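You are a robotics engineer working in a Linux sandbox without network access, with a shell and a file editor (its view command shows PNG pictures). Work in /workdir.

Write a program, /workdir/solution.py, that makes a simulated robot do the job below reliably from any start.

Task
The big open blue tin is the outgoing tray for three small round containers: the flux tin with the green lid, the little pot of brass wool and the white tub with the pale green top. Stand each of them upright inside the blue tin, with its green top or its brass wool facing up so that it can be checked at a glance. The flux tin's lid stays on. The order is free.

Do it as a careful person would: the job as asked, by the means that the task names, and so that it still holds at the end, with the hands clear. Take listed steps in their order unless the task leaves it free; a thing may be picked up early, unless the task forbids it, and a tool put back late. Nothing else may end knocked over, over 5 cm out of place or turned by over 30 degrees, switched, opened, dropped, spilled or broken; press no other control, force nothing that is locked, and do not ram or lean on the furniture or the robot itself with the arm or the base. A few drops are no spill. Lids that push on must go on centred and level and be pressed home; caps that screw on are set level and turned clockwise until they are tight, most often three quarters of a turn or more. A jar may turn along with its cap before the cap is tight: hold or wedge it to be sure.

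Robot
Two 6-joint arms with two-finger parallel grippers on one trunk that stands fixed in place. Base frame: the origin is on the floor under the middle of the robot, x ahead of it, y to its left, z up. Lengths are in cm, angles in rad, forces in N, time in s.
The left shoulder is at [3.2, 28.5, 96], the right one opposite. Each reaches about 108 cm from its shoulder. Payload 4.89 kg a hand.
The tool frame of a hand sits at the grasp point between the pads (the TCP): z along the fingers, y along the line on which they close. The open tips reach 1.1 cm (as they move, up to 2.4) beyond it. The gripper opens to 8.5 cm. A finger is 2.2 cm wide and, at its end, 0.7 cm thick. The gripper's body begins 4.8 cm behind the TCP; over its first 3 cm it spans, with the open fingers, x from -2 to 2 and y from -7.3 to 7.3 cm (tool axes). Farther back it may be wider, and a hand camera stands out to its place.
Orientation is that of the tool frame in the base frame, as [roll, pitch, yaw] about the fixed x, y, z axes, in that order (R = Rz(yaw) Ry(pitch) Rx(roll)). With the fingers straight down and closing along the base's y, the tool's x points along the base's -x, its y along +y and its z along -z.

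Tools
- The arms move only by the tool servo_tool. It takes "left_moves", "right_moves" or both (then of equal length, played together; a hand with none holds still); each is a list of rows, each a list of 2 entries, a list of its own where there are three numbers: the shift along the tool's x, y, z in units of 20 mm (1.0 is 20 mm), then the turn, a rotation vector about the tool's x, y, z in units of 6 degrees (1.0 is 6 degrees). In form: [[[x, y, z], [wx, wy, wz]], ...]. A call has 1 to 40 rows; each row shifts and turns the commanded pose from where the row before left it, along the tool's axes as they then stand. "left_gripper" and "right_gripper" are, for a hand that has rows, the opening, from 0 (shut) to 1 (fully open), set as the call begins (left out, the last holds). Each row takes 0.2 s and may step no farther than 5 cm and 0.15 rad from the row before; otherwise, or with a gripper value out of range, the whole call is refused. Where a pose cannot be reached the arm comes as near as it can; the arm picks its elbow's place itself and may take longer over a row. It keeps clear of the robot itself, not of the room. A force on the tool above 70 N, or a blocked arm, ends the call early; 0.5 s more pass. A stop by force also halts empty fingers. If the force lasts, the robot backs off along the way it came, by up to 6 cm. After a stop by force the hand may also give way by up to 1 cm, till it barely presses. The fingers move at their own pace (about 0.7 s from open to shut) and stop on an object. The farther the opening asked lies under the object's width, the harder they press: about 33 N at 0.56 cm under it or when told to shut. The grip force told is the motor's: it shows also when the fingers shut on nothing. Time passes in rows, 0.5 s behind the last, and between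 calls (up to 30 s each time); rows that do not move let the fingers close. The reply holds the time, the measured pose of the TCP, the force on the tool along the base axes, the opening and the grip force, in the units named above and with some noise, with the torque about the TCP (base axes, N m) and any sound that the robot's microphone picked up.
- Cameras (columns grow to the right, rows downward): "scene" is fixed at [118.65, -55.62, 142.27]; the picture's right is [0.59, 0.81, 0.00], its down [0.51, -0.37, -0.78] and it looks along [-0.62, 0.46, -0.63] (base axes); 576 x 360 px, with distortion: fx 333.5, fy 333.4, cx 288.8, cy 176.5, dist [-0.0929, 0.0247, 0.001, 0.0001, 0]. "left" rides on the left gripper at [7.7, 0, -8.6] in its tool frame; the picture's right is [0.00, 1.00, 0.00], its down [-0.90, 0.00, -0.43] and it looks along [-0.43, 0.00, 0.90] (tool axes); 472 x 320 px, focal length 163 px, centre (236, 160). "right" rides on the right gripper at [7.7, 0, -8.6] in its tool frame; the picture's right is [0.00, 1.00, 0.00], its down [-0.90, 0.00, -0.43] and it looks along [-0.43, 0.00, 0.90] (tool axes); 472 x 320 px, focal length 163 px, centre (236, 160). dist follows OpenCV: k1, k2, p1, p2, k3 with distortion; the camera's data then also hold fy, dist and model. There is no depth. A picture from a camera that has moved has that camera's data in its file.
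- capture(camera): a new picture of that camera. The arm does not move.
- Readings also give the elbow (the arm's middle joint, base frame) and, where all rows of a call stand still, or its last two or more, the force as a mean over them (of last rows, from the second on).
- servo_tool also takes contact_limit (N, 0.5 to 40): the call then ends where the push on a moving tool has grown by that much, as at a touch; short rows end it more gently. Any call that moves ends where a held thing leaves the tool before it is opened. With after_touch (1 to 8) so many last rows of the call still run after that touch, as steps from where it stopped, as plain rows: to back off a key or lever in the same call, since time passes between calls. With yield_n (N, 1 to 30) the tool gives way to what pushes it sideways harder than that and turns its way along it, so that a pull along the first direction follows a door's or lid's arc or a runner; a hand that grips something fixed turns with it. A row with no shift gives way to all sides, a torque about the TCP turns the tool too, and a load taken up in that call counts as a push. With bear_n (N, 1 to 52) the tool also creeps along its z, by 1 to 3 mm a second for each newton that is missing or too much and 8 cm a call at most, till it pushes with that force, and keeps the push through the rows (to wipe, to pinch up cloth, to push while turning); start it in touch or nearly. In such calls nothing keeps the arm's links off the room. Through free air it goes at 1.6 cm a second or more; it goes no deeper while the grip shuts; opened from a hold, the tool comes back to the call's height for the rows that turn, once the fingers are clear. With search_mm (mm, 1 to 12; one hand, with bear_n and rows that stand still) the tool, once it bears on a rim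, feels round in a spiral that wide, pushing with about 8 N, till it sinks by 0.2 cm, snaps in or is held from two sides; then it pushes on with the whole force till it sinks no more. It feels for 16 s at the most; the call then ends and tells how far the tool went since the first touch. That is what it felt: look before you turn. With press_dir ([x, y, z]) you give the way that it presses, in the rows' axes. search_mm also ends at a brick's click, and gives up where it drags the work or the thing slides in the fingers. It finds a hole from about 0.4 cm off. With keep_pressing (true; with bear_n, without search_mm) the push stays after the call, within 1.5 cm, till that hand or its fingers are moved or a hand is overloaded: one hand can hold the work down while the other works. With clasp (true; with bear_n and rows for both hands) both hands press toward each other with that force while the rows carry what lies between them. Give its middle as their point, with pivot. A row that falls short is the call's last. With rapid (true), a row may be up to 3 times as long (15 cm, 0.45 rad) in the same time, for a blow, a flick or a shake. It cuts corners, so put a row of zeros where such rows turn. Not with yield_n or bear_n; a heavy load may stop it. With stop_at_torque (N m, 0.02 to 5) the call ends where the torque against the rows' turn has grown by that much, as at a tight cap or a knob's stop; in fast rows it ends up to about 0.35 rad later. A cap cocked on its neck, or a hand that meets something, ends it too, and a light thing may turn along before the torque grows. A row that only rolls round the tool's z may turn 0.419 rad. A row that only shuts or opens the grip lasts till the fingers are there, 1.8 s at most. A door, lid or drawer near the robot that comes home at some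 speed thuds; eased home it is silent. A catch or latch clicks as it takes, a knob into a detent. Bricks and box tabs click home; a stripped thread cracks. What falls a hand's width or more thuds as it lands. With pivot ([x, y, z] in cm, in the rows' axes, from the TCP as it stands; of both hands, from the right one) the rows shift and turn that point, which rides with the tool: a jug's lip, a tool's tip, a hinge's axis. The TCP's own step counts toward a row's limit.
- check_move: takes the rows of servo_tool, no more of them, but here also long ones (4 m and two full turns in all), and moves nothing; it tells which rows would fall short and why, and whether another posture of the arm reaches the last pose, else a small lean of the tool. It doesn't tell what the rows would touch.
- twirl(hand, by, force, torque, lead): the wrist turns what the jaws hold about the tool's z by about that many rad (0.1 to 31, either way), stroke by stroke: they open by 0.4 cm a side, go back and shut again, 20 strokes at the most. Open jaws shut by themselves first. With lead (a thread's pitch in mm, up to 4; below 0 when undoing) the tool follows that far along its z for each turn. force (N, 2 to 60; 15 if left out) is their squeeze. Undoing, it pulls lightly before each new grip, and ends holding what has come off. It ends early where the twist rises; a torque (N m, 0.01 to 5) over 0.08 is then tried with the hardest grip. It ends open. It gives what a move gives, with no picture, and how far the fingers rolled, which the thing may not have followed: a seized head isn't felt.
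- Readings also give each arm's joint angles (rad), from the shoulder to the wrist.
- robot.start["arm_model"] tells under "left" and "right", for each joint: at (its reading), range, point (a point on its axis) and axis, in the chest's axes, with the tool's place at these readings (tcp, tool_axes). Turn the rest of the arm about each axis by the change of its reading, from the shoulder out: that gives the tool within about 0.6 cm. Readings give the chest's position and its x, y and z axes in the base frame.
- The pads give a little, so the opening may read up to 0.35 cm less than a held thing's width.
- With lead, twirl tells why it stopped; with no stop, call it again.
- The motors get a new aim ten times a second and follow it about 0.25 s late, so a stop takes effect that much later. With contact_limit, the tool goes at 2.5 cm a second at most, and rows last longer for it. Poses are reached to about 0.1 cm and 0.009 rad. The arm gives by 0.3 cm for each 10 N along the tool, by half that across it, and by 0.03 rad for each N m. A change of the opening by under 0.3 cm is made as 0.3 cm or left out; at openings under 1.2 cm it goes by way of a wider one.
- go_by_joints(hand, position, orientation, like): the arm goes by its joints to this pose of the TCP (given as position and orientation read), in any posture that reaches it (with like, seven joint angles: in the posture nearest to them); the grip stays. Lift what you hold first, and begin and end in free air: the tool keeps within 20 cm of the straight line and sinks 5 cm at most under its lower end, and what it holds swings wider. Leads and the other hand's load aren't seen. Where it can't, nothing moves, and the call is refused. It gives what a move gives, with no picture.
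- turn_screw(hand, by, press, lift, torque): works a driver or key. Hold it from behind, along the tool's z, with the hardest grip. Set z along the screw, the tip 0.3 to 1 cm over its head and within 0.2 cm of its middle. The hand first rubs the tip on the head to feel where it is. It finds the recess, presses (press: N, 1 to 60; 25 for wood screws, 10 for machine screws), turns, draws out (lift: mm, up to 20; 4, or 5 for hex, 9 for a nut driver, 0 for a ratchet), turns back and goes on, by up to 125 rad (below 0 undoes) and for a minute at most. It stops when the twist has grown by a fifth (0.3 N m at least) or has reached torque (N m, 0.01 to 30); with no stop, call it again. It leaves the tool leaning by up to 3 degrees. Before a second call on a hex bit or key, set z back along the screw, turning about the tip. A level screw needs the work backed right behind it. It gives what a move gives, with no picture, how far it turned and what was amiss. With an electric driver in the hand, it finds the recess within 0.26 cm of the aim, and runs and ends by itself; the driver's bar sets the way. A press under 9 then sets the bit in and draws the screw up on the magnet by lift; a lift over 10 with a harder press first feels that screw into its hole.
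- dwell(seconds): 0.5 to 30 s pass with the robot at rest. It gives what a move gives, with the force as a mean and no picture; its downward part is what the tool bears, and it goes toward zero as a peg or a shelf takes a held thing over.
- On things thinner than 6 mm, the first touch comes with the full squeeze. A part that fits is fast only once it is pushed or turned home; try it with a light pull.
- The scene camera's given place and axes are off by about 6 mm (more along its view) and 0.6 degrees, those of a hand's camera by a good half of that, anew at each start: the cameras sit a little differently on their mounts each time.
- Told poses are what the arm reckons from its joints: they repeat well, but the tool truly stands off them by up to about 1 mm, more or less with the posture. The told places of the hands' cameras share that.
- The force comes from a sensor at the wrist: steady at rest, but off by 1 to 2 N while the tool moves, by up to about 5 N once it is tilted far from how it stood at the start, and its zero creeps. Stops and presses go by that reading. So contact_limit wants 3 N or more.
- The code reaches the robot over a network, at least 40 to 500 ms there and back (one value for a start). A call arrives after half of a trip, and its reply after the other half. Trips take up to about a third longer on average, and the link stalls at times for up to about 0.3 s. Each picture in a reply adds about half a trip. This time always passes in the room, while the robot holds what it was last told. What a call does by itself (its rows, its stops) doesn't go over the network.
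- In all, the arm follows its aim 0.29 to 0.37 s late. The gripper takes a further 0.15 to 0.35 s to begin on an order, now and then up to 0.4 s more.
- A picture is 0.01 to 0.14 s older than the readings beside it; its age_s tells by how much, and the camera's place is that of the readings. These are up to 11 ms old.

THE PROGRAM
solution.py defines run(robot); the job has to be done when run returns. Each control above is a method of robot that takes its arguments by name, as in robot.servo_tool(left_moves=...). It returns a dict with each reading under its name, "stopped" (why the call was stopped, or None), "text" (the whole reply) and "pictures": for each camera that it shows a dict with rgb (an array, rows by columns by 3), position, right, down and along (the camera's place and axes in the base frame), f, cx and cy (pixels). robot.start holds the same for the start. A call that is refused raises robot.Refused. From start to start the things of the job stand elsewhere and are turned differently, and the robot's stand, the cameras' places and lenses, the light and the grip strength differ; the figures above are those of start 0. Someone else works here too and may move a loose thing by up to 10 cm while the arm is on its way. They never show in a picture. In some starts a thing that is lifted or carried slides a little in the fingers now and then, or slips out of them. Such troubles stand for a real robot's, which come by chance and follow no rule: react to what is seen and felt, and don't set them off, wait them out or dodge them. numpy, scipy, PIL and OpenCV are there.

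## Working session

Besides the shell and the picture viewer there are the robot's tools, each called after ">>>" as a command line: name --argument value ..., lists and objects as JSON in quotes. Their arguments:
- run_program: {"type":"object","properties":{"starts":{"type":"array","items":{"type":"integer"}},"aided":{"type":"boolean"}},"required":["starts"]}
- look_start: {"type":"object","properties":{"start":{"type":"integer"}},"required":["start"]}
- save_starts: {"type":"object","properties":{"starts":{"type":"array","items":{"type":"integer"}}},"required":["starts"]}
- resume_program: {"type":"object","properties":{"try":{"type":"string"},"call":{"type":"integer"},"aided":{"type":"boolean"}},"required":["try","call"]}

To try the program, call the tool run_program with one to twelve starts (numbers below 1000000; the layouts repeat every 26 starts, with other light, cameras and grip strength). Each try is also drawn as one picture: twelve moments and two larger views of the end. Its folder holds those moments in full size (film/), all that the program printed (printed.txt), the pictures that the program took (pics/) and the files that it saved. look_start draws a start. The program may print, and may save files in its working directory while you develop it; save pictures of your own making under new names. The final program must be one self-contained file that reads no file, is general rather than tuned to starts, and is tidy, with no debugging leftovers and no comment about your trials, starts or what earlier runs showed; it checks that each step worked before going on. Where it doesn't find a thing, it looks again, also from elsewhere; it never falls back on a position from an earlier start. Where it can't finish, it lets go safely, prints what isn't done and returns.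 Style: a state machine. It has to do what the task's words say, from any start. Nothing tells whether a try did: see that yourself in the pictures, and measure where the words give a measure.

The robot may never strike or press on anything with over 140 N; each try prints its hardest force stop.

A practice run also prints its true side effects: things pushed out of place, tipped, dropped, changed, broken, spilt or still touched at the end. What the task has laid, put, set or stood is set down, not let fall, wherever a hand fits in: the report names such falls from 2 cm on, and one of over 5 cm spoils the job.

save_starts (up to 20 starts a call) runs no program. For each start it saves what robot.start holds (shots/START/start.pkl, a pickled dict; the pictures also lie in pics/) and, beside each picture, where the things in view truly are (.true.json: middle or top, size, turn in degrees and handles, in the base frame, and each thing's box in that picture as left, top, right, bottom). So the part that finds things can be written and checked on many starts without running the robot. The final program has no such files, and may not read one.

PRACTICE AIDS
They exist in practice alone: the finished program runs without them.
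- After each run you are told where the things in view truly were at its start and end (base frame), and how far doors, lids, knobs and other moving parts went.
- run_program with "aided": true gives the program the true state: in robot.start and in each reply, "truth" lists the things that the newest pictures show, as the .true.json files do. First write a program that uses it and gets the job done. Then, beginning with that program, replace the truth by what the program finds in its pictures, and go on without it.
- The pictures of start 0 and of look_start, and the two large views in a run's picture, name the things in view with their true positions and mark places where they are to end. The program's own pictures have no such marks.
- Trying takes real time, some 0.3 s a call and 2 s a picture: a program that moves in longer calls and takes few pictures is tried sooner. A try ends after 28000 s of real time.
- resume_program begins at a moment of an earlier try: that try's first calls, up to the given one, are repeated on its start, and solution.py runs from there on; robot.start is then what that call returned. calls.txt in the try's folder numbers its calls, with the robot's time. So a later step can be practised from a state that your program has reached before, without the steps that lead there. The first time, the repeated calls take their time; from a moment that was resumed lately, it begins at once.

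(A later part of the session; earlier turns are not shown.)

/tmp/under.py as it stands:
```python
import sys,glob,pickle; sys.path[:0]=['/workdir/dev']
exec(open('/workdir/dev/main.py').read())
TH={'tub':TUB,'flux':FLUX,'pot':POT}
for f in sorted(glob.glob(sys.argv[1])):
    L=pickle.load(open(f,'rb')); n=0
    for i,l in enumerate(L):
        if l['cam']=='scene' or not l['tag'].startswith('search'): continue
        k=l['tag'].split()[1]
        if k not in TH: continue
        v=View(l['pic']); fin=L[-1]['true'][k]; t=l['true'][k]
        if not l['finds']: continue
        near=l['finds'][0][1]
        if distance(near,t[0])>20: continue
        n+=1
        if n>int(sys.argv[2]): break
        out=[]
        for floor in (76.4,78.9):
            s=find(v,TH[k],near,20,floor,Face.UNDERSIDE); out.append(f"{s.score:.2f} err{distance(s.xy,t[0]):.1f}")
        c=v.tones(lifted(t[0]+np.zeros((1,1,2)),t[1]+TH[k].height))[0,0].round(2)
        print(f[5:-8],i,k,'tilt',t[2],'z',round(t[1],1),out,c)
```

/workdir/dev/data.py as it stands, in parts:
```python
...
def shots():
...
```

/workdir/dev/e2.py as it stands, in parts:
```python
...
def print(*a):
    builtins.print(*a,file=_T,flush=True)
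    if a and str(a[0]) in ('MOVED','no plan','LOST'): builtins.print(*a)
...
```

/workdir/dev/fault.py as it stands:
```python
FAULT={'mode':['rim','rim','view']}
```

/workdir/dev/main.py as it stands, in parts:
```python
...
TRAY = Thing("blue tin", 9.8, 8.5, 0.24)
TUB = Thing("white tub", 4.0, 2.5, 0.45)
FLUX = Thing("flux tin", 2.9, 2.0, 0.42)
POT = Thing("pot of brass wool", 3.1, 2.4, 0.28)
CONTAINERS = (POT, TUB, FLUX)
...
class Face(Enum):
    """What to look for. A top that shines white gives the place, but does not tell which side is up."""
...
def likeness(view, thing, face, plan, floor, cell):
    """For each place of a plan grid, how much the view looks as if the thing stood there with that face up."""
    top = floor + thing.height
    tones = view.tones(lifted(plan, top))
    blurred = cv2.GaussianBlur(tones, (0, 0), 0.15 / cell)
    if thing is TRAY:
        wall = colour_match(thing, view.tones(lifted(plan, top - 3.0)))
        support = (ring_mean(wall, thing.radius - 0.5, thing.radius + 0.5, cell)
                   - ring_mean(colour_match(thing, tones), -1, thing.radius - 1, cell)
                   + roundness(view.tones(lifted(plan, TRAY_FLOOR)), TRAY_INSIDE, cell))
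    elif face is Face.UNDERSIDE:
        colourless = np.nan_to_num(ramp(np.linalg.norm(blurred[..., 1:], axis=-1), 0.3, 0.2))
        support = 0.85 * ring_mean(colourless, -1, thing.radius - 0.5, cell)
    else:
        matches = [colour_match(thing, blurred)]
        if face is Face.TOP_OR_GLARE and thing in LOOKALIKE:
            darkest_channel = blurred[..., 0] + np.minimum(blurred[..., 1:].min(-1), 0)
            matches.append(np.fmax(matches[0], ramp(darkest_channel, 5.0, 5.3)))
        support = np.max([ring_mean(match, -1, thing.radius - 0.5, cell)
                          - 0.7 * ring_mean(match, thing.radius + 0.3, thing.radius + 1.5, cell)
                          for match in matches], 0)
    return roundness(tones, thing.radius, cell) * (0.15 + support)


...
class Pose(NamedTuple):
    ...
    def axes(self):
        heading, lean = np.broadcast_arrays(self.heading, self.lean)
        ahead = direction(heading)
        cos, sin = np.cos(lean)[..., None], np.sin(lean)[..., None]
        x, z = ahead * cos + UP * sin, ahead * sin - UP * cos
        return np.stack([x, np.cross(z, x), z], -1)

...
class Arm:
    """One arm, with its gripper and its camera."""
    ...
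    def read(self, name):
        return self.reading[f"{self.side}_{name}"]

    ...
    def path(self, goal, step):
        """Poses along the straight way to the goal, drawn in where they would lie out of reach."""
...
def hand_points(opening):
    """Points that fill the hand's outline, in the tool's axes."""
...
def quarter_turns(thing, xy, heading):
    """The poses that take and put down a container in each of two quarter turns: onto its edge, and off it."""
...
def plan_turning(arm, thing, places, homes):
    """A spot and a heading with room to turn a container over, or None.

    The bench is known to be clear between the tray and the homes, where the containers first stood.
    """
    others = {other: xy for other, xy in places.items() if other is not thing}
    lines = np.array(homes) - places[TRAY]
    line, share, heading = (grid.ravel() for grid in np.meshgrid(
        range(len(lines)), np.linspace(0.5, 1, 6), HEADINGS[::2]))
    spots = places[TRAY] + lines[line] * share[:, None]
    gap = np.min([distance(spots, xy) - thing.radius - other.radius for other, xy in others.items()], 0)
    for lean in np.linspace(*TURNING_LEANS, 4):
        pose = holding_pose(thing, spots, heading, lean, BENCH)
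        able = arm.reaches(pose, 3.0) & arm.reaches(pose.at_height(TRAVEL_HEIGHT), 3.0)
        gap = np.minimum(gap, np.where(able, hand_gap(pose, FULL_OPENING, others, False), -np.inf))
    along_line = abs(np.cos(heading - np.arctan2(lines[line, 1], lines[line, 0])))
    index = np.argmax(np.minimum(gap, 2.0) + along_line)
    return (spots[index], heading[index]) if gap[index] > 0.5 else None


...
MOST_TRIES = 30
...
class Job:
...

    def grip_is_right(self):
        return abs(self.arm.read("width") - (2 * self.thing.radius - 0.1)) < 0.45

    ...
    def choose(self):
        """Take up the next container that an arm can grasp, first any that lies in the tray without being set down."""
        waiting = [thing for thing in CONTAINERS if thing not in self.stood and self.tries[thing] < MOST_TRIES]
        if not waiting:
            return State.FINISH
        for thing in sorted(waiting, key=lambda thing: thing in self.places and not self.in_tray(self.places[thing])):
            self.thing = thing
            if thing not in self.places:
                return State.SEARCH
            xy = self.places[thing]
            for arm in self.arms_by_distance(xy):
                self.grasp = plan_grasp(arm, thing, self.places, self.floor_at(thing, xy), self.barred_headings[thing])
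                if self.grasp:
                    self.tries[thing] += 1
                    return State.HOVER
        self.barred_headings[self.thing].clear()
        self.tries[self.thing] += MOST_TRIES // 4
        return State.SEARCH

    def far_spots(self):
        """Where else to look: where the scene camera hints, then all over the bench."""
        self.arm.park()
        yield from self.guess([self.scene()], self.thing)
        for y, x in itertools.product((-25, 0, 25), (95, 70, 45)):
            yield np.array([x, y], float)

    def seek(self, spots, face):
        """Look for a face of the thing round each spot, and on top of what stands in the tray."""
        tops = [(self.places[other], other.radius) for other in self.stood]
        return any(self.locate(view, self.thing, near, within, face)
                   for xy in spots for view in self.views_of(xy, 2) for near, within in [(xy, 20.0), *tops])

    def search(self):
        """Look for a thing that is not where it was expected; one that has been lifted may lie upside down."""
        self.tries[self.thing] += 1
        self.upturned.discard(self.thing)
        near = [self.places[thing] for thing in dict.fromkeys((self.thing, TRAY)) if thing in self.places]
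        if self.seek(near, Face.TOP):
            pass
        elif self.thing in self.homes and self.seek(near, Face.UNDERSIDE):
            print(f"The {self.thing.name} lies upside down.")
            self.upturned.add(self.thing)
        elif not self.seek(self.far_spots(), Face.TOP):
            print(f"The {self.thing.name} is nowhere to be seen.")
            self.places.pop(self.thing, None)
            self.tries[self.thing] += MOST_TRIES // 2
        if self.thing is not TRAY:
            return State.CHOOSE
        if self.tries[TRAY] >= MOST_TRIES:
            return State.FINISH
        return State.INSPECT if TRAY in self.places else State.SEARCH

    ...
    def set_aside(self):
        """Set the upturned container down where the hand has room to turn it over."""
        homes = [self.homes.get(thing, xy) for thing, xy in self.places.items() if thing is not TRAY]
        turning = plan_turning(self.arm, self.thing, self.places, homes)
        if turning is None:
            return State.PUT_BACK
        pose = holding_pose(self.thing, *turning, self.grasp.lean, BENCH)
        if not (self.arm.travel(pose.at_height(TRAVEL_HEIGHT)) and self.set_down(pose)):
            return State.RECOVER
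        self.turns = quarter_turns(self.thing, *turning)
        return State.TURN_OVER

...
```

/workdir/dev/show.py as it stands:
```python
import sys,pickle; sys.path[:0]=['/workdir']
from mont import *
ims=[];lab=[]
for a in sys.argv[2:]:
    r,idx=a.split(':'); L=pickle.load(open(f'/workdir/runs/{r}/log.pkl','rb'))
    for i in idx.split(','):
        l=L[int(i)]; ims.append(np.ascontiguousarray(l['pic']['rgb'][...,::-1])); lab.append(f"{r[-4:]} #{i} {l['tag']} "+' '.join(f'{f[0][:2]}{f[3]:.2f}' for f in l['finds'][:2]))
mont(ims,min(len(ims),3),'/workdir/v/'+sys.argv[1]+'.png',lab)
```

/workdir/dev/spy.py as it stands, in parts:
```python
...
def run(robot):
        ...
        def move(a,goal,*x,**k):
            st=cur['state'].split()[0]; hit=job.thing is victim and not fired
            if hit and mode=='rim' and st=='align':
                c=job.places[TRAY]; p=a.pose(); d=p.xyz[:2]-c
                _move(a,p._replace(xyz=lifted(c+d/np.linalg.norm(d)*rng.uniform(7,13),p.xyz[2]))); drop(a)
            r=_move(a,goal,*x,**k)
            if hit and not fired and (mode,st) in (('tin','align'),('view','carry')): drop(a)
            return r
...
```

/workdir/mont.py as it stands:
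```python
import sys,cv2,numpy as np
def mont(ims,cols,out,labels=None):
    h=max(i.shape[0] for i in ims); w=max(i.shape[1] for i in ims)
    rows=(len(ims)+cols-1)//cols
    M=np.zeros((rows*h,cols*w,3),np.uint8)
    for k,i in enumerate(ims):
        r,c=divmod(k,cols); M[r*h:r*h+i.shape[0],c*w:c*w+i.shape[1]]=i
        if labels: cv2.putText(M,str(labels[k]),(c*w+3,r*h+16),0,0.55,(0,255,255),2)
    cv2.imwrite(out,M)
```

```bash
cd /workdir; sed -i 's/axis=-1), 0.3, 0.2))/axis=-1), 0.2, 0.12))/' dev/main.py; python3 /tmp/under.py 'runs/010_start48/log.pkl' 7; python3 /tmp/under.py 'runs/010_start5[02]/log.pkl' 4
cat > /tmp/tf.py <<'EOF'
import sys; sys.path[:0]=['/workdir/dev']
from data import *
exec(open('/workdir/dev/main.py').read())
class Rb: pass
L={}
for d in shots():
    if d['cam']=='scene' and int(d['run'][1:])<26: L[int(d['run'][1:])]={k:v[0] for k,v in d['true'].items()}
TH={'tub':TUB,'flux':FLUX,'pot':POT,'tray':TRAY}
for s in sorted(L):
    r=Rb(); r.start=pickle.load(open(f'/workdir/shots/{s}/start.pkl','rb')); arms=[Arm(r,'left'),Arm(r,'right')]
    P={TH[k]:v.copy() for k,v in L[s].items()}; homes=[P[t].copy() for t in CONTAINERS]; out=[]
    for t in CONTAINERS:
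        for a in arms:
            q=plan_turning(a,t,P,homes)
            if q is None: out.append(' '*16+'X'); continue
            d=q[0]-P[TRAY]; out.append(f"{a.side[0]}{d@[1,-1]/2**.5:4.0f}{d@[1,1]/2**.5:4.0f} h{(np.degrees(q[1])+45+180)%360-180:5.0f} ")
        out.append('|'); P[t]=P[TRAY]+0.
    print(f"{s:2d}",''.join(out))
print(arms[0].roll_limit)
for t in CONTAINERS:
    for a,b in quarter_turns(t,np.zeros(2),0.):
        for p in (a,b):
            pts=p.xyz+hand_points(2*t.radius-.3)@p.axes().T; print(t.name[:4],(p.xyz-(0,0,76)).round(2),np.degrees(p.lean).round(),'lowest',(pts[:,2].min()-76).round(2),'body',(pts[hand_points(2*t.radius-.3)[:,2]<-3.5][:,2].min()-76).round(2))
EOF
python3 /tmp/tf.py
```

```text
010_start48 9 tub tilt 0 z 76.0 ['0.24 err19.4', '0.41 err21.4'] [ 5.56 -0.06 -0.21]
010_start48 15 tub tilt 0 z 76.0 ['0.24 err16.2', '0.43 err18.3'] [ 5.54 -0.07 -0.23]
010_start48 20 tub tilt 0 z 76.0 ['0.26 err16.1', '0.42 err18.4'] [ 5.57 -0.07 -0.23]
010_start48 37 pot tilt 0 z 76.0 ['0.36 err14.1', '0.43 err19.1'] [ 4.6   0.22 -1.14]
010_start48 43 pot tilt 180 z 78.9 ['0.63 err1.0', '0.83 err0.2'] [ 5.38  0.02 -0.09]
010_start48 44 pot tilt 180 z 78.9 ['0.56 err1.3', '0.66 err0.2'] [ 5.56 -0.    0.01]
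010_start48 45 pot tilt 180 z 78.9 ['0.60 err1.6', '0.74 err0.2'] [ 5.56 -0.    0.01]
010_start50 9 tub tilt 180 z 76.3 ['0.64 err0.6', '0.57 err0.9'] [ 5.57 -0.03 -0.01]
010_start50 10 tub tilt 180 z 76.3 ['0.70 err0.3', '0.58 err1.3'] [ 5.49 -0.07 -0.01]
010_start50 11 tub tilt 180 z 76.3 ['0.60 err0.4', '0.54 err0.4'] [ 5.5  -0.07 -0.01]
010_start50 12 tub tilt 180 z 76.3 ['0.57 err0.6', '0.52 err1.0'] [ 5.58 -0.   -0.  ]
010_start52 22 pot tilt 0 z 76.0 ['0.32 err6.8', '0.25 err8.8'] [ 4.61  0.34 -1.07]
010_start52 28 pot tilt 0 z 89.1 ['0.38 err16.9', '0.33 err16.2'] [ 4.5   0.28 -0.09]
010_start52 29 pot tilt 0 z 89.1 ['0.35 err12.6', '0.31 err18.8'] [nan nan nan]
010_start52 30 pot tilt 0 z 89.1 ['0.35 err3.3', '0.35 err15.2'] [nan nan nan]
 0 l -22  -5 h   65 r -28  -6 h   15 |l -22  -5 h   65 r -28  -6 h   15 |l -22  -5 h   65 r -28  -6 h   15 |
 1 l -22  -5 h   55 r -28  -6 h -165 |l -22  -5 h   55 r -28  -6 h -165 |l -25  -5 h   55 r -28  -6 h -165 |
 2 l -25   3 h  145 r -28   3 h  175 |l -25   3 h  145 r -28   3 h  175 |l -25   3 h  145 r -28   3 h  175 |
 3 l -27   5 h  145 r -27   5 h  165 |l -25   5 h  145 r -27   5 h  165 |l -27   5 h  145 r -27   5 h  165 |
 4 l -26   9 h  165 r -26   9 h  165 |l -26   9 h  165 r -26   9 h  165 |l -26   9 h  165 r -26   9 h  165 |
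 5 l -23  -0 h  -35 r -23  -0 h  -35 |l -23  -0 h  -35 r  27  -6 h  145 |l -23  -0 h  -35 r  27  -6 h  145 |
 6 l -25   6 h  145 r -29   6 h  165 |l -25   6 h  145 r -29   6 h  165 |l -25   6 h  145 r -29   6 h  165 |
 7 l -29   5 h  -15                 X|l -26   5 h  175                 X|l -29   5 h  165                 X|
 8 l -23  -6 h   55 r -23  -6 h   55 |l -23  -6 h   55 r  25  -5 h  -35 |l -23  -6 h   55 r  29  -6 h  145 |
 9 l -23  10 h -175 r -23  10 h -175 |l -23  10 h -175 r -23  10 h -175 |l -23  10 h  125 r  27  -1 h  145 |
10 l -23  -6 h   65 r -28  -7 h -165 |l -23  -6 h   65 r -28  -7 h -165 |l -23  -6 h   65 r -28  -7 h -165 |
11                 X                X|                X                X|                X                X|
12 l -23  -5 h   45 r -29  -6 h   15 |l -23  -5 h   45 r -29  -6 h   15 |l -23  -5 h   45 r -29  -6 h   15 |
13 l -23  -1 h  -35 r -23  -1 h  -35 |l -23  -1 h  145 r  23  -9 h  -45 |l -23  -1 h  -35 r  23  -9 h  125 |
14 l -24  -4 h   55 r -24  -4 h   45 |l -24  -4 h   55 r -24  -4 h   45 |l -24  -4 h   55 r  25   3 h  155 |
15 l -22   7 h  -55                 X|l -22   7 h -165                 X|l -22   7 h  -55                 X|
16 l -21   4 h  105 r -21   4 h   45 |l -21   4 h  105 r  30   2 h  155 |l -21   4 h  105 r  27   2 h  -15 |
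17                 Xr  25  -1 h  145 |                Xr  35  -2 h  155 |                Xr  30  -2 h  -15 |
18 l -21   1 h  105 r -21   1 h   55 |l -21   1 h  105 r -21   1 h   55 |l -21   1 h  105 r  28   1 h  165 |
19 l -22  -1 h  -55 r -24  -1 h -145 |l -22  -1 h  -55 r -24  -1 h  155 |l -24  -1 h  -55 r -24  -1 h -145 |
20 l -19  -2 h  -85 r  25  -3 h  -45 |l -19  -2 h  -85 r  29  -3 h  -15 |l -19  -2 h  -85 r  29  -3 h  155 |
21 l -23   0 h  -35 r -29   0 h -175 |l -23   0 h  145 r -29   0 h  175 |l -26   0 h  135 r -29   0 h -175 |
22 l -19   1 h   95 r  29  -4 h  175 |l -19   1 h   95 r  29  -4 h  175 |l -19   1 h   95 r  29  -4 h  175 |
23 l -23  -2 h  -35 r -23  -2 h   45 |l -23  -2 h -135 r -23  -2 h   45 |l -23  -2 h  -35 r -23  -2 h   45 |
24 l -17  -8 h  115 r  27  -5 h  145 |l -17  -8 h  -65 r  27  -5 h  145 |l -17  -8 h  115 r  27  -5 h  145 |
25 l -22  -2 h  -35 r -22  -2 h   45 |l -22  -2 h  -35 r  28  -8 h  155 |l -22  -2 h   55 r  28  -8 h  -25 |
3.05433
pot  [-0.81  0.    2.38] 50.0 lowest 0.3 body 3.52
pot  [1.18 0.   3.91] -40.0 lowest 1.73 body 3.61
pot  [-1.28  0.    3.76] 50.0 lowest 1.68 body 4.89
pot  [0.66 0.   2.48] -40.0 lowest 0.3 body 2.18
whit [-0.3   0.    2.05] 50.0 lowest 0.3 body 3.19
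whit [0.8 0.  4.3] -40.0 lowest 2.51 body 4.0
whit [-0.84  0.    4.24] 50.0 lowest 2.49 body 5.38
whit [0.24 0.   2.09] -40.0 lowest 0.3 body 1.79
flux [-1.35  0.    2.44] 50.0 lowest 0.3 body 3.57
flux [1.44 0.   4.25] -40.0 lowest 2.01 body 3.95
flux [-1.55  0.    3.95] 50.0 lowest 1.81 body 5.08
flux [1.05 0.   2.55] -40.0 lowest 0.3 body 2.25
```

```bash
cd /workdir; sed -i 's/able = arm.reaches(pose, 3.0) & arm.reaches(pose.at_height(TRAVEL_HEIGHT), 3.0)/able = arm.reaches(pose, 1.0) \& arm.reaches(pose.at_height(TRAVEL_HEIGHT), 1.0)/; s/np.linspace(0.5, 1, 6), HEADINGS\[::2\]/np.linspace(0.4, 1, 9), HEADINGS/' dev/main.py; time python3 /tmp/tf.py | head -26 | grep X; python3 - <<'EOF'
import sys; sys.path[:0]=['/workdir/dev']
from data import *
for d in shots():
    if d['cam']=='scene' and d['run'] in('s11','s7','s15','s17'): print(d['run'],{k:v[0] for k,v in d['true'].items()})
EOF
```

```text
11                 Xr  25   2 h  150 |                Xr  25   2 h  -25 |                Xr  25   2 h  150 |
17                 Xr  24  -1 h  145 |                Xr  35  -2 h  155 |                Xr  27  -1 h  -10 |
s7 {'flux': array([96.9, -9.2]), 'tray': array([75.6,  4.6]), 'pot': array([58.5, 28.9]), 'tub': array([106.8, -22.7])}
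s11 {'flux': array([100.4, -12.7]), 'tray': array([71. , -0.7]), 'pot': array([61.1, 13.7]), 'tub': array([110.2, -34.6])}
s15 {'flux': array([93.3, -5.6]), 'tray': array([72.4, -1.7]), 'pot': array([62. , 19.2]), 'tub': array([103.7, -19.4])}
s17 {'flux': array([ 89.8, -16.3]), 'tray': array([62.8, -0.4]), 'pot': array([52.3, 12.2]), 'tub': array([ 96.3, -37.6])}
real	1m18.667s
user	1m11.827s
sys	0m6.970s
```

```bash
cd /workdir; python3 - <<'EOF'
s=open('dev/main.py').read()
def rep(a,b,n=1):
    global s
    assert s.count(a)==n,(s.count(a),a)
    s=s.replace(a,b)
def between(a,b,new):
    global s
    i=s.index(a); j=s.index(b,i); s=s[:i]+new+s[j:]
rep('''                if self.grasp:
                    self.tries''','''                if self.grasp and (thing not in self.upturned or self.turning_spot(arm)):
                    self.tries''')
rep('''    def grip_is_right(self):''','''    def turning_spot(self, arm):
        homes = [self.homes.get(thing, xy) for thing, xy in self.places.items() if thing is not TRAY]
        return plan_turning(arm, self.thing, self.places, homes)

    def grip_is_right(self):''')
rep('''        homes = [self.homes.get(thing, xy) for thing, xy in self.places.items() if thing is not TRAY]
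        turning = plan_turning(self.arm, self.thing, self.places, homes)
''','''        turning = self.turning_spot(self.arm)
''')
between("        if self.seek(near, Face.TOP):","        if self.thing is not TRAY:",'''        found = self.seek(near, Face.TOP)
        if not found and self.thing in self.homes and self.seek(near, Face.UNDERSIDE):
            print(f"The {self.thing.name} lies upside down.")
            self.upturned.add(self.thing)
        elif not found and not self.seek(self.far_spots(), Face.TOP):
            print(f"The {self.thing.name} is nowhere to be seen.")
            self.places.pop(self.thing, None)
            self.tries[self.thing] += MOST_TRIES // 2
''')
open('dev/main.py','w').write(s)
s=open('dev/spy.py').read()
s=s.replace("rng.uniform(7,13)","rng.uniform(7.8,11.5)")
open('dev/spy.py','w').write(s)
EOF
echo "FAULT={'mode':'rim'}" > dev/fault.py; cat dev/main.py dev/fault.py dev/spy.py > solution.py;  python3 -c "import solution"
```

```text
(no output)
```

>>> run_program --starts '[49,50,52,54,55,56]' --aided true

```text
start 49: the program ran to its end; ended at 558 s after 294 calls; force stops 0; side effects: tip cleaner tipped; tip cleaner was dropped, not set down; picture: runs/011_start49/film.png
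truly, at the start (base frame, cm): flux tin middle [89.8, -16.3, 76.9], turned -45.0 degrees; spares tin middle [72.3, -6.4, 80.2], turned 136.0 degrees; brass wool tip cleaner middle [54.4, 8.2, 77.2], turned 37.0 degrees; tub of degreasing paste middle [84.1, -25.8, 77.2], turned -112.0 degrees; brass wool middle [54.4, 8.2, 78.1], slid to -0.0 (shut 0.0, open 1.1); black meter lead middle [63.0, 25.3, 76.3]; voltmeter dial middle [73.3, 23.8, 79.3], turned to 0.0 degrees (shut 0.0, open 90.0); six volt battery middle [50.9, 36.1, 81.3], turned -48.0 degrees; six volt battery middle [55.4, 40.0, 81.3], turned -44.0 degrees; blue voltmeter middle [74.2, 24.7, 77.4], turned -45.0 degrees; red meter lead middle [74.2, 11.1, 76.3]; black meter clip middle [71.7, 32.8, 76.6], turned -45.0 degrees; red meter probe middle [79.4, 19.3, 76.6], turned -135.0 degrees; six volt battery middle [60.0, 44.0, 81.3], turned -40.0 degrees; flux tin lid middle [89.8, -16.3, 77.6], turned -45.0 degrees; unfinished LED bulb middle [89.7, 37.5, 80.9], turned -45.0 degrees
truly, at the end (base frame, cm): spares tin middle [72.3, -6.4, 80.2], turned 136.0 degrees; brass wool tip cleaner middle [64.1, 1.0, 79.1], turned 53.0 degrees; tub of degreasing paste middle [70.5, -2.8, 77.6], turned -75.0 degrees; six volt battery middle [50.9, 36.1, 81.3], turned -48.0 degrees; six volt battery middle [55.4, 40.0, 81.3], turned -44.0 degrees; six volt battery middle [60.0, 44.0, 81.3], turned -40.0 degrees; black meter lead middle [63.0, 25.3, 76.3]; black meter clip middle [71.7, 32.8, 76.6], turned -45.0 degrees; voltmeter dial middle [73.3, 23.8, 79.3], turned to 0.0 degrees (shut 0.0, open 90.0); blue voltmeter middle [74.2, 24.7, 77.4], turned -45.0 degrees; brass wool middle [63.4, 1.5, 79.1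], slid to -0.0 (shut 0.0, open 1.1)
truly, parts that move: brass wool slides from 0 (shut) to 11 (open) mm: -0 at the start, -0 to -0 on the way, -0 at the end; voltmeter dial turns from 0 (shut) to 90 (open) degrees: 0 at the start, 0 to 0 on the way, 0 at the end; new power switch button slides from 0 (shut) to 3 (open) mm: -0 at the start, -0 to -0 on the way, -0 at the end; worn power switch button slides from 0 (shut) to 3 (open) mm: -0 at the start, -0 to -0 on the way, -0 at the end
FAULT rim pot
The pot of brass wool slipped out of the fingers.
The white tub slipped out of the fingers.
The white tub slipped out of the fingers.
The white tub lies upside down.
The white tub slipped out of the fingers.
The white tub lies upside down.
The white tub slipped out of the fingers.
The flux tin slipped out of the fingers.
The pot of brass wool lies upside down.
The pot of brass wool is nowhere to be seen.
NOT done: stand the pot of brass wool in the blue tin.
surv insp d G carr alig reco sear h sear G reco sear G reco sear d grip h sear G reco sear h sear G reco sear OK G reco sear OK choo sear h sear choo fini

start 50: the program ran to its end; ended at 835 s after 404 calls; force stops 0; side effects: tip cleaner tipped; tip cleaner was dropped, not set down; picture: runs/011_start50/film.png
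truly, at the start (base frame, cm): flux tin middle [93.3, -12.7, 76.9], turned -45.0 degrees; spares tin middle [73.1, -2.0, 80.2], turned 38.0 degrees; brass wool tip cleaner middle [55.6, 4.2, 77.2], turned 20.0 degrees; tub of degreasing paste middle [94.4, -34.4, 77.2], turned -11.0 degrees; brass wool middle [55.6, 4.2, 78.1], slid to -0.0 (shut 0.0, open 1.1); black meter lead middle [66.6, 28.8, 76.3]; six volt battery middle [54.4, 39.6, 81.3], turned -48.0 degrees; voltmeter dial middle [76.8, 27.3, 79.3], turned to 0.0 degrees (shut 0.0, open 90.0); red meter lead middle [77.7, 14.6, 76.3]; six volt battery middle [59.0, 43.6, 81.3], turned -44.0 degrees; blue voltmeter middle [77.8, 28.3, 77.4], turned -45.0 degrees; red meter probe middle [83.0, 22.9, 76.6], turned -135.0 degrees; black meter clip middle [75.3, 36.4, 76.6], turned -45.0 degrees; six volt battery middle [63.5, 47.5, 81.3], turned -40.0 degrees
truly, at the end (base frame, cm): flux tin middle [93.2, -12.8, 76.9], turned -44.0 degrees; spares tin middle [73.1, -2.0, 80.2], turned 37.0 degrees; brass wool tip cleaner middle [71.9, -0.4, 77.6], turned 28.0 degrees; tub of degreasing paste middle [94.7, -34.2, 77.2], turned -11.0 degrees; six volt battery middle [54.4, 39.6, 81.3], turned -48.0 degrees; six volt battery middle [59.0, 43.6, 81.3], turned -44.0 degrees; six volt battery middle [63.5, 47.5, 81.3], turned -40.0 degrees; black meter lead middle [66.6, 28.8, 76.3]; voltmeter dial middle [76.8, 27.3, 79.3], turned to 0.0 degrees (shut 0.0, open 90.0); black meter clip middle [75.3, 36.4, 76.6], turned -45.0 degrees; blue voltmeter middle [77.8, 28.3, 77.4], turned -45.0 degrees
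truly, parts that move: brass wool slides from 0 (shut) to 11 (open) mm: -0 at the start, -0 to 2.9 on the way, 2.9 at the end; voltmeter dial turns from 0 (shut) to 90 (open) degrees: 0 at the start, 0 to 0 on the way, 0 at the end; new power switch button slides from 0 (shut) to 3 (open) mm: -0 at the start, -0 to -0 on the way, -0 at the end; torch slider slides from 0 (shut) to 7 (open) mm: 0 at the start, 0 to 0 on the way, 0 at the end; power strip switch turns from -12 (shut) to 12 (open) degrees: 12 at the start, 12 to 12 on the way, 12 at the end
FAULT rim pot
The pot of brass wool slipped out of the fingers.
The pot of brass wool lies upside down.
The pot of brass wool lies upside down.
The pot of brass wool lies upside down.
The pot of brass wool lies upside down.
The pot of brass wool lies upside down.
The pot of brass wool lies upside down.
The pot of brass wool is nowhere to be seen.
NOT done: stand the pot of brass wool in the blue tin.
NOT done: stand the white tub in the blue tin.
NOT done: stand the flux tin in the blue tin.
surv insp d G carr alig reco sear h sear h sear h sear h sear h sear h sear d G carr alig lowe lift carr alig lowe lift carr alig lowe lift carr alig lowe lift carr alig lowe lift carr alig lowe lift carr alig put_ insp G carr alig lowe lift carr alig lowe lift carr alig lowe put_ insp G carr alig lowe lift carr alig lowe lift carr alig lowe lift carr alig lowe lift carr alig lowe lift carr alig lowe lift carr alig lowe lift carr alig put_ insp G carr alig lowe lift carr alig lowe lift carr alig lowe put_ insp choo fini

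start 52: the program ran to its end; ended at 539 s after 278 calls; force stops 0; side effects: paste tub tipped; picture: runs/011_start52/film.png
truly, at the start (base frame, cm): flux tin middle [86.3, -12.7, 76.9], turned -45.0 degrees; spares tin middle [60.8, -2.5, 80.2], turned -147.0 degrees; brass wool tip cleaner middle [37.0, 12.9, 77.2], turned -103.0 degrees; tub of degreasing paste middle [91.9, -22.1, 77.2], turned 3.0 degrees; voltmeter dial middle [69.7, 27.3, 79.3], turned to 0.0 degrees (shut 0.0, open 90.0); black meter lead middle [59.5, 28.8, 76.3]; blue voltmeter middle [70.7, 28.3, 77.4], turned -45.0 degrees; red meter lead middle [70.7, 14.6, 76.3]; red meter probe middle [75.9, 22.9, 76.6], turned -135.0 degrees; black meter clip middle [68.2, 36.4, 76.6], turned -45.0 degrees; six volt battery middle [47.4, 39.6, 81.3], turned -48.0 degrees; six volt battery middle [51.9, 43.6, 81.3], turned -44.0 degrees; brass wool middle [37.0, 12.9, 78.1], slid to -0.0 (shut 0.0, open 1.1); six volt battery middle [56.4, 47.5, 81.3], turned -40.0 degrees; flux tin lid middle [86.3, -12.7, 77.6], turned -45.0 degrees; bulb cap middle [86.2, 41.1, 84.9], turned -45.0 degrees
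truly, at the end (base frame, cm): flux tin middle [57.7, -0.8, 77.3], turned -15.0 degrees; spares tin middle [60.8, -2.5, 80.2], turned -147.0 degrees; brass wool tip cleaner middle [64.3, -5.9, 77.6], turned 34.0 degrees; tub of degreasing paste middle [39.1, 11.7, 80.0], turned 57.0 degrees; six volt battery middle [47.4, 39.6, 81.3], turned -48.0 degrees; six volt battery middle [51.9, 43.6, 81.3], turned -44.0 degrees; six volt battery middle [56.4, 47.5, 81.3], turned -40.0 degrees; black meter lead middle [59.5, 28.8, 76.3]; voltmeter dial middle [69.7, 27.3, 79.3], turned to 0.0 degrees (shut 0.0, open 90.0); black meter clip middle [68.2, 36.4, 76.6], turned -45.0 degrees; blue voltmeter middle [70.7, 28.3, 77.4], turned -45.0 degrees; brass wool middle [64.3, -5.9, 78.5], slid to -0.0 (shut 0.0, open 1.1); red meter lead middle [70.7, 14.6, 76.3]; red meter probe middle [75.9, 22.9, 76.6], turned -135.0 degrees; flux tin lid middle [57.7, -0.8, 78.0], turned -15.0 degrees; bulb cap middle [81.7, 45.6, 84.9], turned -45.0 degrees
truly, parts that move: voltmeter dial turns from 0 (shut) to 90 (open) degrees: 0 at the start, 0 to 0 on the way, 0 at the end; brass wool slides from 0 (shut) to 11 (open) mm: -0 at the start, -0 to -0 on the way, -0 at the end; new power switch button slides from 0 (shut) to 3 (open) mm: -0 at the start, -0 to -0 on the way, -0 at the end; torch slider slides from 0 (shut) to 7 (open) mm: 0 at the start, 0 to 0 on the way, 0 at the end; worn power switch button slides from 0 (shut) to 3 (open) mm: -0 at the start, -0 to -0 on the way, -0 at the end
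FAULT rim tub
The pot of brass wool slipped out of the fingers.
The white tub slipped out of the fingers.
The white tub slipped out of the fingers.
The white tub lies upside down.
The white tub is nowhere to be seen.
The white tub is nowhere to be seen.
NOT done: stand the white tub in the blue tin.
surv insp h G reco sear OK h G carr reco sear G carr alig reco sear G set_ turn sear choo sear OK choo fini

start 54: the program ran to its end; ended at 605 s after 280 calls; force stops 0; side effects: tip cleaner tipped; tip cleaner was dropped, not set down; picture: runs/011_start54/film.png
truly, at the start (base frame, cm): flux tin middle [93.3, -5.7, 76.9], turned -45.0 degrees; spares tin middle [69.4, 0.9, 80.2], turned 61.0 degrees; brass wool tip cleaner middle [49.6, 25.7, 77.2], turned -54.0 degrees; tub of degreasing paste middle [81.7, -14.0, 77.2], turned 62.0 degrees; brass wool middle [49.6, 25.7, 78.1], slid to -0.0 (shut 0.0, open 1.1); black meter lead middle [66.6, 35.9, 76.3]; voltmeter dial middle [76.8, 34.4, 79.3], turned to 0.0 degrees (shut 0.0, open 90.0); red meter lead middle [77.7, 21.7, 76.3]; six volt battery middle [54.4, 46.7, 81.3], turned -48.0 degrees; blue voltmeter middle [77.8, 35.4, 77.4], turned -45.0 degrees; red meter probe middle [83.0, 29.9, 76.6], turned -135.0 degrees; six volt battery middle [59.0, 50.6, 81.3], turned -44.0 degrees; black meter clip middle [75.3, 43.5, 76.6], turned -45.0 degrees; six volt battery middle [63.5, 54.6, 81.3], turned -40.0 degrees
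truly, at the end (base frame, cm): spares tin middle [69.4, 0.9, 80.2], turned 61.0 degrees; brass wool tip cleaner middle [68.2, 3.4, 77.6], turned -8.0 degrees; tub of degreasing paste middle [81.9, -13.8, 77.2], turned 61.0 degrees; six volt battery middle [54.4, 46.7, 81.3], turned -48.0 degrees; six volt battery middle [59.0, 50.6, 81.3], turned -44.0 degrees; black meter lead middle [66.6, 35.9, 76.3]; six volt battery middle [63.5, 54.6, 81.3], turned -40.0 degrees; voltmeter dial middle [76.8, 34.4, 79.3], turned to 0.0 degrees (shut 0.0, open 90.0); black meter clip middle [75.3, 43.5, 76.6], turned -45.0 degrees; blue voltmeter middle [77.8, 35.4, 77.4], turned -45.0 degrees
truly, parts that move: brass wool slides from 0 (shut) to 11 (open) mm: -0 at the start, -0 to 2.9 on the way, 2.9 at the end; voltmeter dial turns from 0 (shut) to 90 (open) degrees: 0 at the start, 0 to 0 on the way, 0 at the end; new power switch button slides from 0 (shut) to 3 (open) mm: -0 at the start, -0 to -0 on the way, -0 at the end; torch slider slides from 0 (shut) to 7 (open) mm: 0 at the start, 0 to 0 on the way, 0 at the end
FAULT rim pot
The pot of brass wool slipped out of the fingers.
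The pot of brass wool is nowhere to be seen.
The pot of brass wool is nowhere to be seen.
NOT done: stand the pot of brass wool in the blue tin.
NOT done: stand the white tub in the blue tin.
surv insp G carr alig reco sear choo sear h G carr alig lowe lift carr alig lowe lift carr alig lowe lift carr alig lowe lift carr alig lowe lift carr alig lowe lift carr alig put_ insp G carr alig lowe lift carr alig lowe lift carr alig lowe put_ insp G carr alig lowe lift carr alig lowe lift carr alig lowe lift carr alig lowe lift carr alig lowe rele insp choo fini

start 55: the program ran to its end; ended at 1167 s after 539 calls; force stops 0; side effects: tip cleaner tipped; picture: runs/011_start55/film.png
truly, at the start (base frame, cm): flux tin middle [93.3, -12.7, 76.9], turned -45.0 degrees; spares tin middle [69.5, -2.1, 80.2], turned -138.0 degrees; brass wool tip cleaner middle [54.0, 21.1, 77.2], turned 1.0 degrees; tub of degreasing paste middle [99.5, -22.3, 77.2], turned -113.0 degrees; brass wool middle [54.0, 21.1, 78.1], slid to -0.0 (shut 0.0, open 1.1); six volt battery middle [54.4, 39.6, 81.3], turned -48.0 degrees; black meter lead middle [66.6, 28.8, 76.3]; six volt battery middle [59.0, 43.6, 81.3], turned -44.0 degrees; voltmeter dial middle [76.8, 27.3, 79.3], turned to 0.0 degrees (shut 0.0, open 90.0); six volt battery middle [63.5, 47.5, 81.3], turned -40.0 degrees; blue voltmeter middle [77.8, 28.3, 77.4], turned -45.0 degrees; black meter clip middle [75.3, 36.4, 76.6], turned -45.0 degrees; red meter lead middle [77.7, 14.6, 76.3]; red meter probe middle [83.0, 22.9, 76.6], turned -135.0 degrees; bulb cap middle [88.7, 45.6, 84.9], turned -45.0 degrees; flux tin lid middle [93.3, -12.7, 77.6], turned -45.0 degrees
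truly, at the end (base frame, cm): spares tin middle [69.5, -2.1, 80.2], turned -138.0 degrees; brass wool tip cleaner middle [57.6, 11.0, 79.1], turned -21.0 degrees; tub of degreasing paste middle [66.4, 1.2, 77.6], turned -42.0 degrees; six volt battery middle [54.4, 39.6, 81.3], turned -48.0 degrees; six volt battery middle [59.0, 43.6, 81.3], turned -44.0 degrees; six volt battery middle [63.5, 47.5, 81.3], turned -40.0 degrees; brass wool middle [57.3, 10.1, 79.1], slid to -0.0 (shut 0.0, open 1.1); black meter lead middle [66.6, 28.8, 76.3]; voltmeter dial middle [76.8, 27.3, 79.3], turned to 0.0 degrees (shut 0.0, open 90.0); black meter clip middle [75.3, 36.4, 76.6], turned -45.0 degrees; blue voltmeter middle [77.8, 28.3, 77.4], turned -45.0 degrees
truly, parts that move: brass wool slides from 0 (shut) to 11 (open) mm: -0 at the start, -0 to -0 on the way, -0 at the end; voltmeter dial turns from 0 (shut) to 90 (open) degrees: 0 at the start, 0 to 0 on the way, 0 at the end; new power switch button slides from 0 (shut) to 3 (open) mm: -0 at the start, -0 to -0 on the way, -0 at the end; worn power switch button slides from 0 (shut) to 3 (open) mm: -0 at the start, -0 to -0 on the way, -0 at the end
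FAULT rim flux
The pot of brass wool slipped out of the fingers.
The pot of brass wool lies upside down.
The flux tin slipped out of the fingers.
NOT done: stand the pot of brass wool in the blue tin.
surv insp h G carr reco sear h sear h sear h sear h sear h sear h sear h sear h sear h sear h sear h sear h sear OK G carr alig reco sear G alig lowe rele insp choo sear choo fini

start 56: the program ran to its end; ended at 221 s after 104 calls; force stops 0; side effects: none; picture: runs/011_start56/film.png
truly, at the start (base frame, cm): flux tin middle [93.3, -19.8, 76.9], turned -45.0 degrees; spares tin middle [71.1, -15.2, 80.2], turned 40.0 degrees; brass wool tip cleaner middle [57.5, 12.4, 77.2], turned -135.0 degrees; tub of degreasing paste middle [100.6, -34.2, 77.2], turned 54.0 degrees; brass wool middle [57.5, 12.4, 78.1], slid to -0.0 (shut 0.0, open 1.1); black meter lead middle [66.6, 21.8, 76.3]; six volt battery middle [54.4, 32.5, 81.3], turned -48.0 degrees; voltmeter dial middle [76.8, 20.3, 79.3], turned to 0.0 degrees (shut 0.0, open 90.0); red meter lead middle [77.7, 7.6, 76.3]; six volt battery middle [59.0, 36.5, 81.3], turned -44.0 degrees; blue voltmeter middle [77.8, 21.2, 77.4], turned -45.0 degrees; red meter probe middle [83.0, 15.8, 76.6], turned -135.0 degrees; black meter clip middle [75.3, 29.3, 76.6], turned -45.0 degrees; six volt battery middle [63.5, 40.5, 81.3], turned -40.0 degrees; flux tin lid middle [93.3, -19.8, 77.6], turned -45.0 degrees
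truly, at the end (base frame, cm): flux tin middle [65.7, -14.3, 77.3], turned 75.0 degrees; spares tin middle [71.1, -15.2, 80.2], turned 40.0 degrees; brass wool tip cleaner middle [71.0, -20.4, 77.6], turned -18.0 degrees; tub of degreasing paste middle [73.8, -12.3, 77.6], turned -162.0 degrees; six volt battery middle [54.4, 32.5, 81.3], turned -48.0 degrees; six volt battery middle [59.0, 36.5, 81.3], turned -44.0 degrees; six volt battery middle [63.5, 40.5, 81.3], turned -40.0 degrees; black meter lead middle [66.6, 21.8, 76.3]; flux tin lid middle [65.7, -14.3, 78.0], turned 75.0 degrees; brass wool middle [71.0, -20.4, 78.5], slid to -0.0 (shut 0.0, open 1.1); black meter clip middle [75.3, 29.3, 76.6], turned -45.0 degrees; voltmeter dial middle [76.8, 20.3, 79.3], turned to 0.0 degrees (shut 0.0, open 90.0); blue voltmeter middle [77.8, 21.2, 77.4], turned -45.0 degrees
truly, parts that move: brass wool slides from 0 (shut) to 11 (open) mm: -0 at the start, -0 to -0 on the way, -0 at the end; voltmeter dial turns from 0 (shut) to 90 (open) degrees: 0 at the start, 0 to 0 on the way, 0 at the end; new power switch button slides from 0 (shut) to 3 (open) mm: -0 at the start, -0 to -0 on the way, -0 at the end; worn power switch button slides from 0 (shut) to 3 (open) mm: -0 at the start, -0 to -0 on the way, -0 at the end
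FAULT rim tub
The white tub slipped out of the fingers.
surv insp OK G carr alig reco sear h G alig lowe rele insp OK choo fini
```

```bash
cd /workdir; echo == 55; grep -vE "pic " runs/011_start55/trace.txt | awk '/^LIFT/{f=1} f' | cut -c1-170 | sed -n 1,26p; echo == 52; awk '/^SET_ASIDE/{f=1} f' runs/011_start52/trace.txt | cut -c1-190 | sed -n 1,24p; echo == 49;  grep -E "^(SEARCH|HOVER|DESC|GRIP)|pic|find tub" runs/011_start49/trace.txt | awk '/^GRIP tub/{f=1} f' | tr -d '\n' | sed 's/  */ /g; s/\(SEARCH\|HOVER\|DESCEND\|GRIP\)/\n\1/g; s/\[[^]]*\] err//g; s/find tub within//g' | sed -n 1,16p
```

```text
== 55
LIFT pot
   left n=8 t=39.3 [53.79 21.2  90.54] h-180 l25 slack 26.6 F [0.3, -0.1, -2.2] w 5.98 gf 33.1 
CARRY pot
   left n=17 t=42.0 [58.77 15.35 91.71] h-108 l25 slack 31.2 F [-0.1, -0.6, 0.1] w 5.24 gf 0.1 stopped in row 11 (left hand): the held thing left the tool; the commanded 
RECOVER pot
   left n=2 t=43.8 [58.76 15.35 91.7 ] h-108 l25 slack 31.2 F [-0.3, -0.5, -0.1] w 4.25 gf 0.1 
   left n=2 t=45.6 [58.76 15.35 91.71] h-108 l25 slack 31.2 F [-0.6, -0.2, 0.3] w 7.11 gf 0.0 
   left n=2 t=47.1 [58.76 15.35 91.7 ] h-108 l25 slack 31.2 F [-0.5, -0.4, 0.2] w 8.53 gf 0.0 
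SEARCH pot
   left n=6 t=49.1 [64.04 29.87 94.58] h-110 l25 slack 26.4 F [-0.4, -0.8, -0.1] w 8.53 gf 0.1 
     find pot within 20 score 0.06 NO [57.96 11.35] err [0.36 0.35] z 77.9 tilt 90
   left n=13 t=52.8 [73.23 10.01 94.33] h160 l25 slack 3.2 F [-0.3, -0.5, -1.0] w 8.53 gf 0.1 
     find pot within 20 score 0.06 NO [72.76  2.75] err [15.16 -8.25] z 77.9 tilt 90
   left n=13 t=56.4 [74.97 12.72 94.5 ] h-110 l25 slack 14.2 F [-0.6, -0.9, 0.3] w 8.53 gf 0.0 
     find pot within 20 score 0.06 NO [80.1  11.35] err [22.5   0.35] z 77.9 tilt 90
   left n=36 t=64.6 [54.8   2.11 94.45] h-15 l25 slack 35.7 F [-1.0, 0.4, 0.4] w 8.53 gf 0.0 
     find pot within 20 score 0.13 NO [58.1  11.35] err [0.5  0.35] z 77.9 tilt 90
   left n=12 t=68.1 [53.44  0.82 94.57] h70 l25 slack 21.7 F [-1.1, -0.1, -0.8] w 8.53 gf 0.0 
     find pot within 20 score 0.32 ok [74.56 18.75] err [16.96  7.75] z 77.9 tilt 90
   left n=13 t=71.7 [73.75 11.33 94.33] h165 l25 slack 3.4 F [-0.1, -0.9, -1.1] w 8.53 gf 0.1 
     find pot within 20 score 0.36 ok [63.96 29.75] err [ 6.36 18.75] z 77.9 tilt 90
   left n=12 t=75.2 [74.96 12.72 94.57] h-110 l25 slack 14.1 F [-0.6, -0.4, 0.1] w 8.53 gf 0.1 
     find pot within 20 score 0.34 ok [60.3   0.55] err [  2.7  -10.45] z 77.9 tilt 90
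   left n=36 t=83.4 [54.73  2.17 94.46] h-15 l25 slack 35.9 F [-1.3, 0.4, 0.8] w 8.53 gf 0.1 
     find pot within 20 score 0.38 ok [79.5  11.15] err [21.9   0.15] z 77.9 tilt 90
   left n=27 t=89.8 [ 45.01  32.02 105.87] h180 l0 slack 37.6 F [-0.9, -0.6, -0.1] w 8.53 gf 0.0 
== 52
SET_ASIDE tub
   right n=16 t=193.7 [38.63 11.65 90.25] h145 l25 slack 27.1 F [-0.2, -1.0, -0.7] w 7.92 gf 26.7 
   right n=23 t=199.0 [38.79 11.8  79.33] h145 l25 slack 29.4 F [-1.0, -0.7, -0.2] w 7.88 gf 26.4 
   right n=21 t=201.0 [38.8  11.82 79.04] h145 l25 slack 29.5 F [-0.9, -0.1, 0.5] w 7.88 gf 26.9 stopped in row 7 (right hand): the force on the tool changed by as much as was asked; the com
TURN_OVER tub
   right n=2 t=202.3 [38.81 11.81 79.04] h145 l25 slack 29.5 F [-0.1, -0.4, 0.6] w 8.52 gf 0.1 
   right n=4 t=203.8 [38.97 11.67 78.09] h145 l50 slack 27.5 F [-1.9, -0.3, 1.5] w 8.52 gf 0.2 
   right n=2 t=205.3 [38.99 11.66 78.08] h145 l50 slack 27.5 F [-2.1, -1.2, 2.7] w 7.88 gf 27.0 
   right n=6 t=208.2 [38.77 11.65 83.48] h145 l50 slack 27.2 F [-1.4, 0.2, -0.2] w 7.88 gf 26.7 
   right n=13 t=211.5 [38.04 12.37 83.51] h146 l-40 slack 26.6 F [0.5, -0.6, -1.2] w 7.88 gf 27.0 
   right n=5 t=213.2 [38.   12.17 81.49] h144 l-40 slack 26.7 F [0.4, -0.4, -1.0] w 7.88 gf 26.6 
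   right n=20 t=216.2 [37.96 12.27 80.63] h145 l-40 slack 26.8 F [0.2, -0.2, 0.5] w 7.88 gf 26.6 stopped in row 12 (right hand): the force on the tool changed by as much as was asked; the co
   right n=2 t=217.8 [37.96 12.27 80.63] h145 l-40 slack 26.8 F [-0.1, -0.1, 0.3] w 8.52 gf 0.2 
   right n=13 t=221.1 [39.34 11.36 80.24] h145 l50 slack 27.1 F [-1.4, -0.5, 1.6] w 8.52 gf 0.1 
   right n=2 t=222.6 [39.37 11.35 80.22] h145 l50 slack 27.0 F [-1.3, -0.1, 1.9] w 7.92 gf 26.8 
   right n=4 t=224.9 [39.31 11.31 83.57] h145 l50 slack 27.0 F [-1.6, 0.1, 1.5] w 7.04 gf 0.5 stopped in row 4 (right hand): the held thing left the tool; the commanded pose is now the measu
   right n=11 t=226.1 [39.31 11.29 83.47] h145 l50 slack 27.1 F [-0.7, -0.4, 1.6] w 7.12 gf 18.0 stopped in row 3 (right hand): the force on the tool changed by as much as was asked; the com
   right n=2 t=227.6 [39.31 11.29 83.47] h145 l50 slack 27.1 F [-1.0, -0.2, 1.6] w 8.52 gf 0.1 
   right n=5 t=229.3 [39.3  11.29 90.58] h145 l50 slack 25.7 F [-1.3, -0.3, 1.0] w 8.52 gf 0.0 
   right n=2 t=230.4 [39.32 11.3  90.57] h145 l50 slack 25.6 F [-1.4, -0.3, 1.0] w 8.52 gf 0.0 
SEARCH tub
   right n=6 t=232.3 [52.04  2.39 94.46] h145 l25 slack 21.6 F [-0.6, -0.6, 0.7] w 8.52 gf 0.1 
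   pic 36 right
     find tub within 20 score 0.28 NO [38.91 11.89] err [-0.19  0.19] z 78.8 tilt 90
== 49

GRIP tub pic 17 right  3 score 0.92 ok  [0.36 0.01] z 76.0 tilt 0
SEARCH tub pic 18 right  20 score 0.13 NO  [ 0.03 -0.03] z 76.0 tilt 0 pic 19 right  20 score 0.66 ok  [0.03 0.17] z 76.0 tilt 0
HOVER tub pic 20 right  12 score 1.05 ok  [-0.11 0.31] z 76.0 tilt 0
DESCEND tub pic 21 right  12 score 0.86 ok  [-0.11 0.19] z 76.0 tilt 0 pic 22 right  12 score 1.04 ok  [0.01 0.19] z 76.0 tilt 0
GRIP tub pic 23 right  3 score 0.82 ok  [-0.09 0.43] z 76.0 tilt 0
SEARCH tub pic 24 right  20 score 0.22 NO  [-0.04 0.22] z 76.0 tilt 0 pic 25 right  20 score 0.12 NO  [-0.04 0.02] z 76.0 tilt 0 pic 26 right  20 score 0.05 NO  [-14.26 14.86] z 76.0 tilt 0 pic 27 right  20 score 0.09 NO  [-2.26 2.46] z 76.0 tilt 0 pic 28 right  20 score 0.45 ok  [-0.04 0.22] z 76.0 tilt 0
HOVER tub pic 29 right  12 score 0.79 ok  [-0.18 -0.06] z 76.0 tilt 0
DESCEND tub pic 30 right  12 score 0.80 ok  [-0.18 -0.06] z 76.0 tilt 0 pic 31 right  12 score 0.84 ok  [-0.18 -0.06] z 76.0 tilt 0
GRIP tub pic 32 right  3 score 0.36 NO  [-0.22 -0.32] z 76.0 tilt 0
HOVER tub pic 33 right  12 score 0.18 NO  [-8.18 -0.3 ] z 76.0 tilt 0
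SEARCH tub pic 34 right  20 score 0.93 ok  [-0.18 0.24] z 76.0 tilt 0
HOVER tub pic 35 right  12 score 1.08 ok  [-0.18 0.38] z 76.0 tilt 0
DESCEND tub pic 36 right  12 score 0.86 ok  [-0.06 0.26] z 76.0 tilt 0 pic 37 right  12 score 0.91 ok  [-0.06 0.26] z 76.0 tilt 0
GRIP tub pic 38 right  3 score 0.79 ok  [-0.14 0.4 ] z 76.0 tilt 0
SEARCH tub pic 39 right  20 score 0.21 NO  [-0.05 0.23] z 76.0 tilt 0 pic 40 right  20 score 0.12 NO  [-0.05 0.03] z 76.0 tilt 0 pic 41 right  20 score 0.05 NO  [-14.46 14.86] z 76.0 tilt 0 pic 42 right  20 score 0.07 NO  [-9.26 34.46] z 76.0 tilt 0 pic 43 right  20 score 0.49 ok  [-0.05 0.23] z 76.0 tilt 0
```

```bash
cd /workdir; python3 dev/show.py a 011_start49:18,24,25,39,40,19 011_start55:9,10,12 ; grep -n "pic" runs/011_start55/trace.txt | sed -n 8,14p
```

```text
55:   pic 7 left
61:   pic 8 left
73:   pic 9 left
76:   pic 10 left
79:   pic 11 left
82:   pic 12 left
85:   pic 13 left
```

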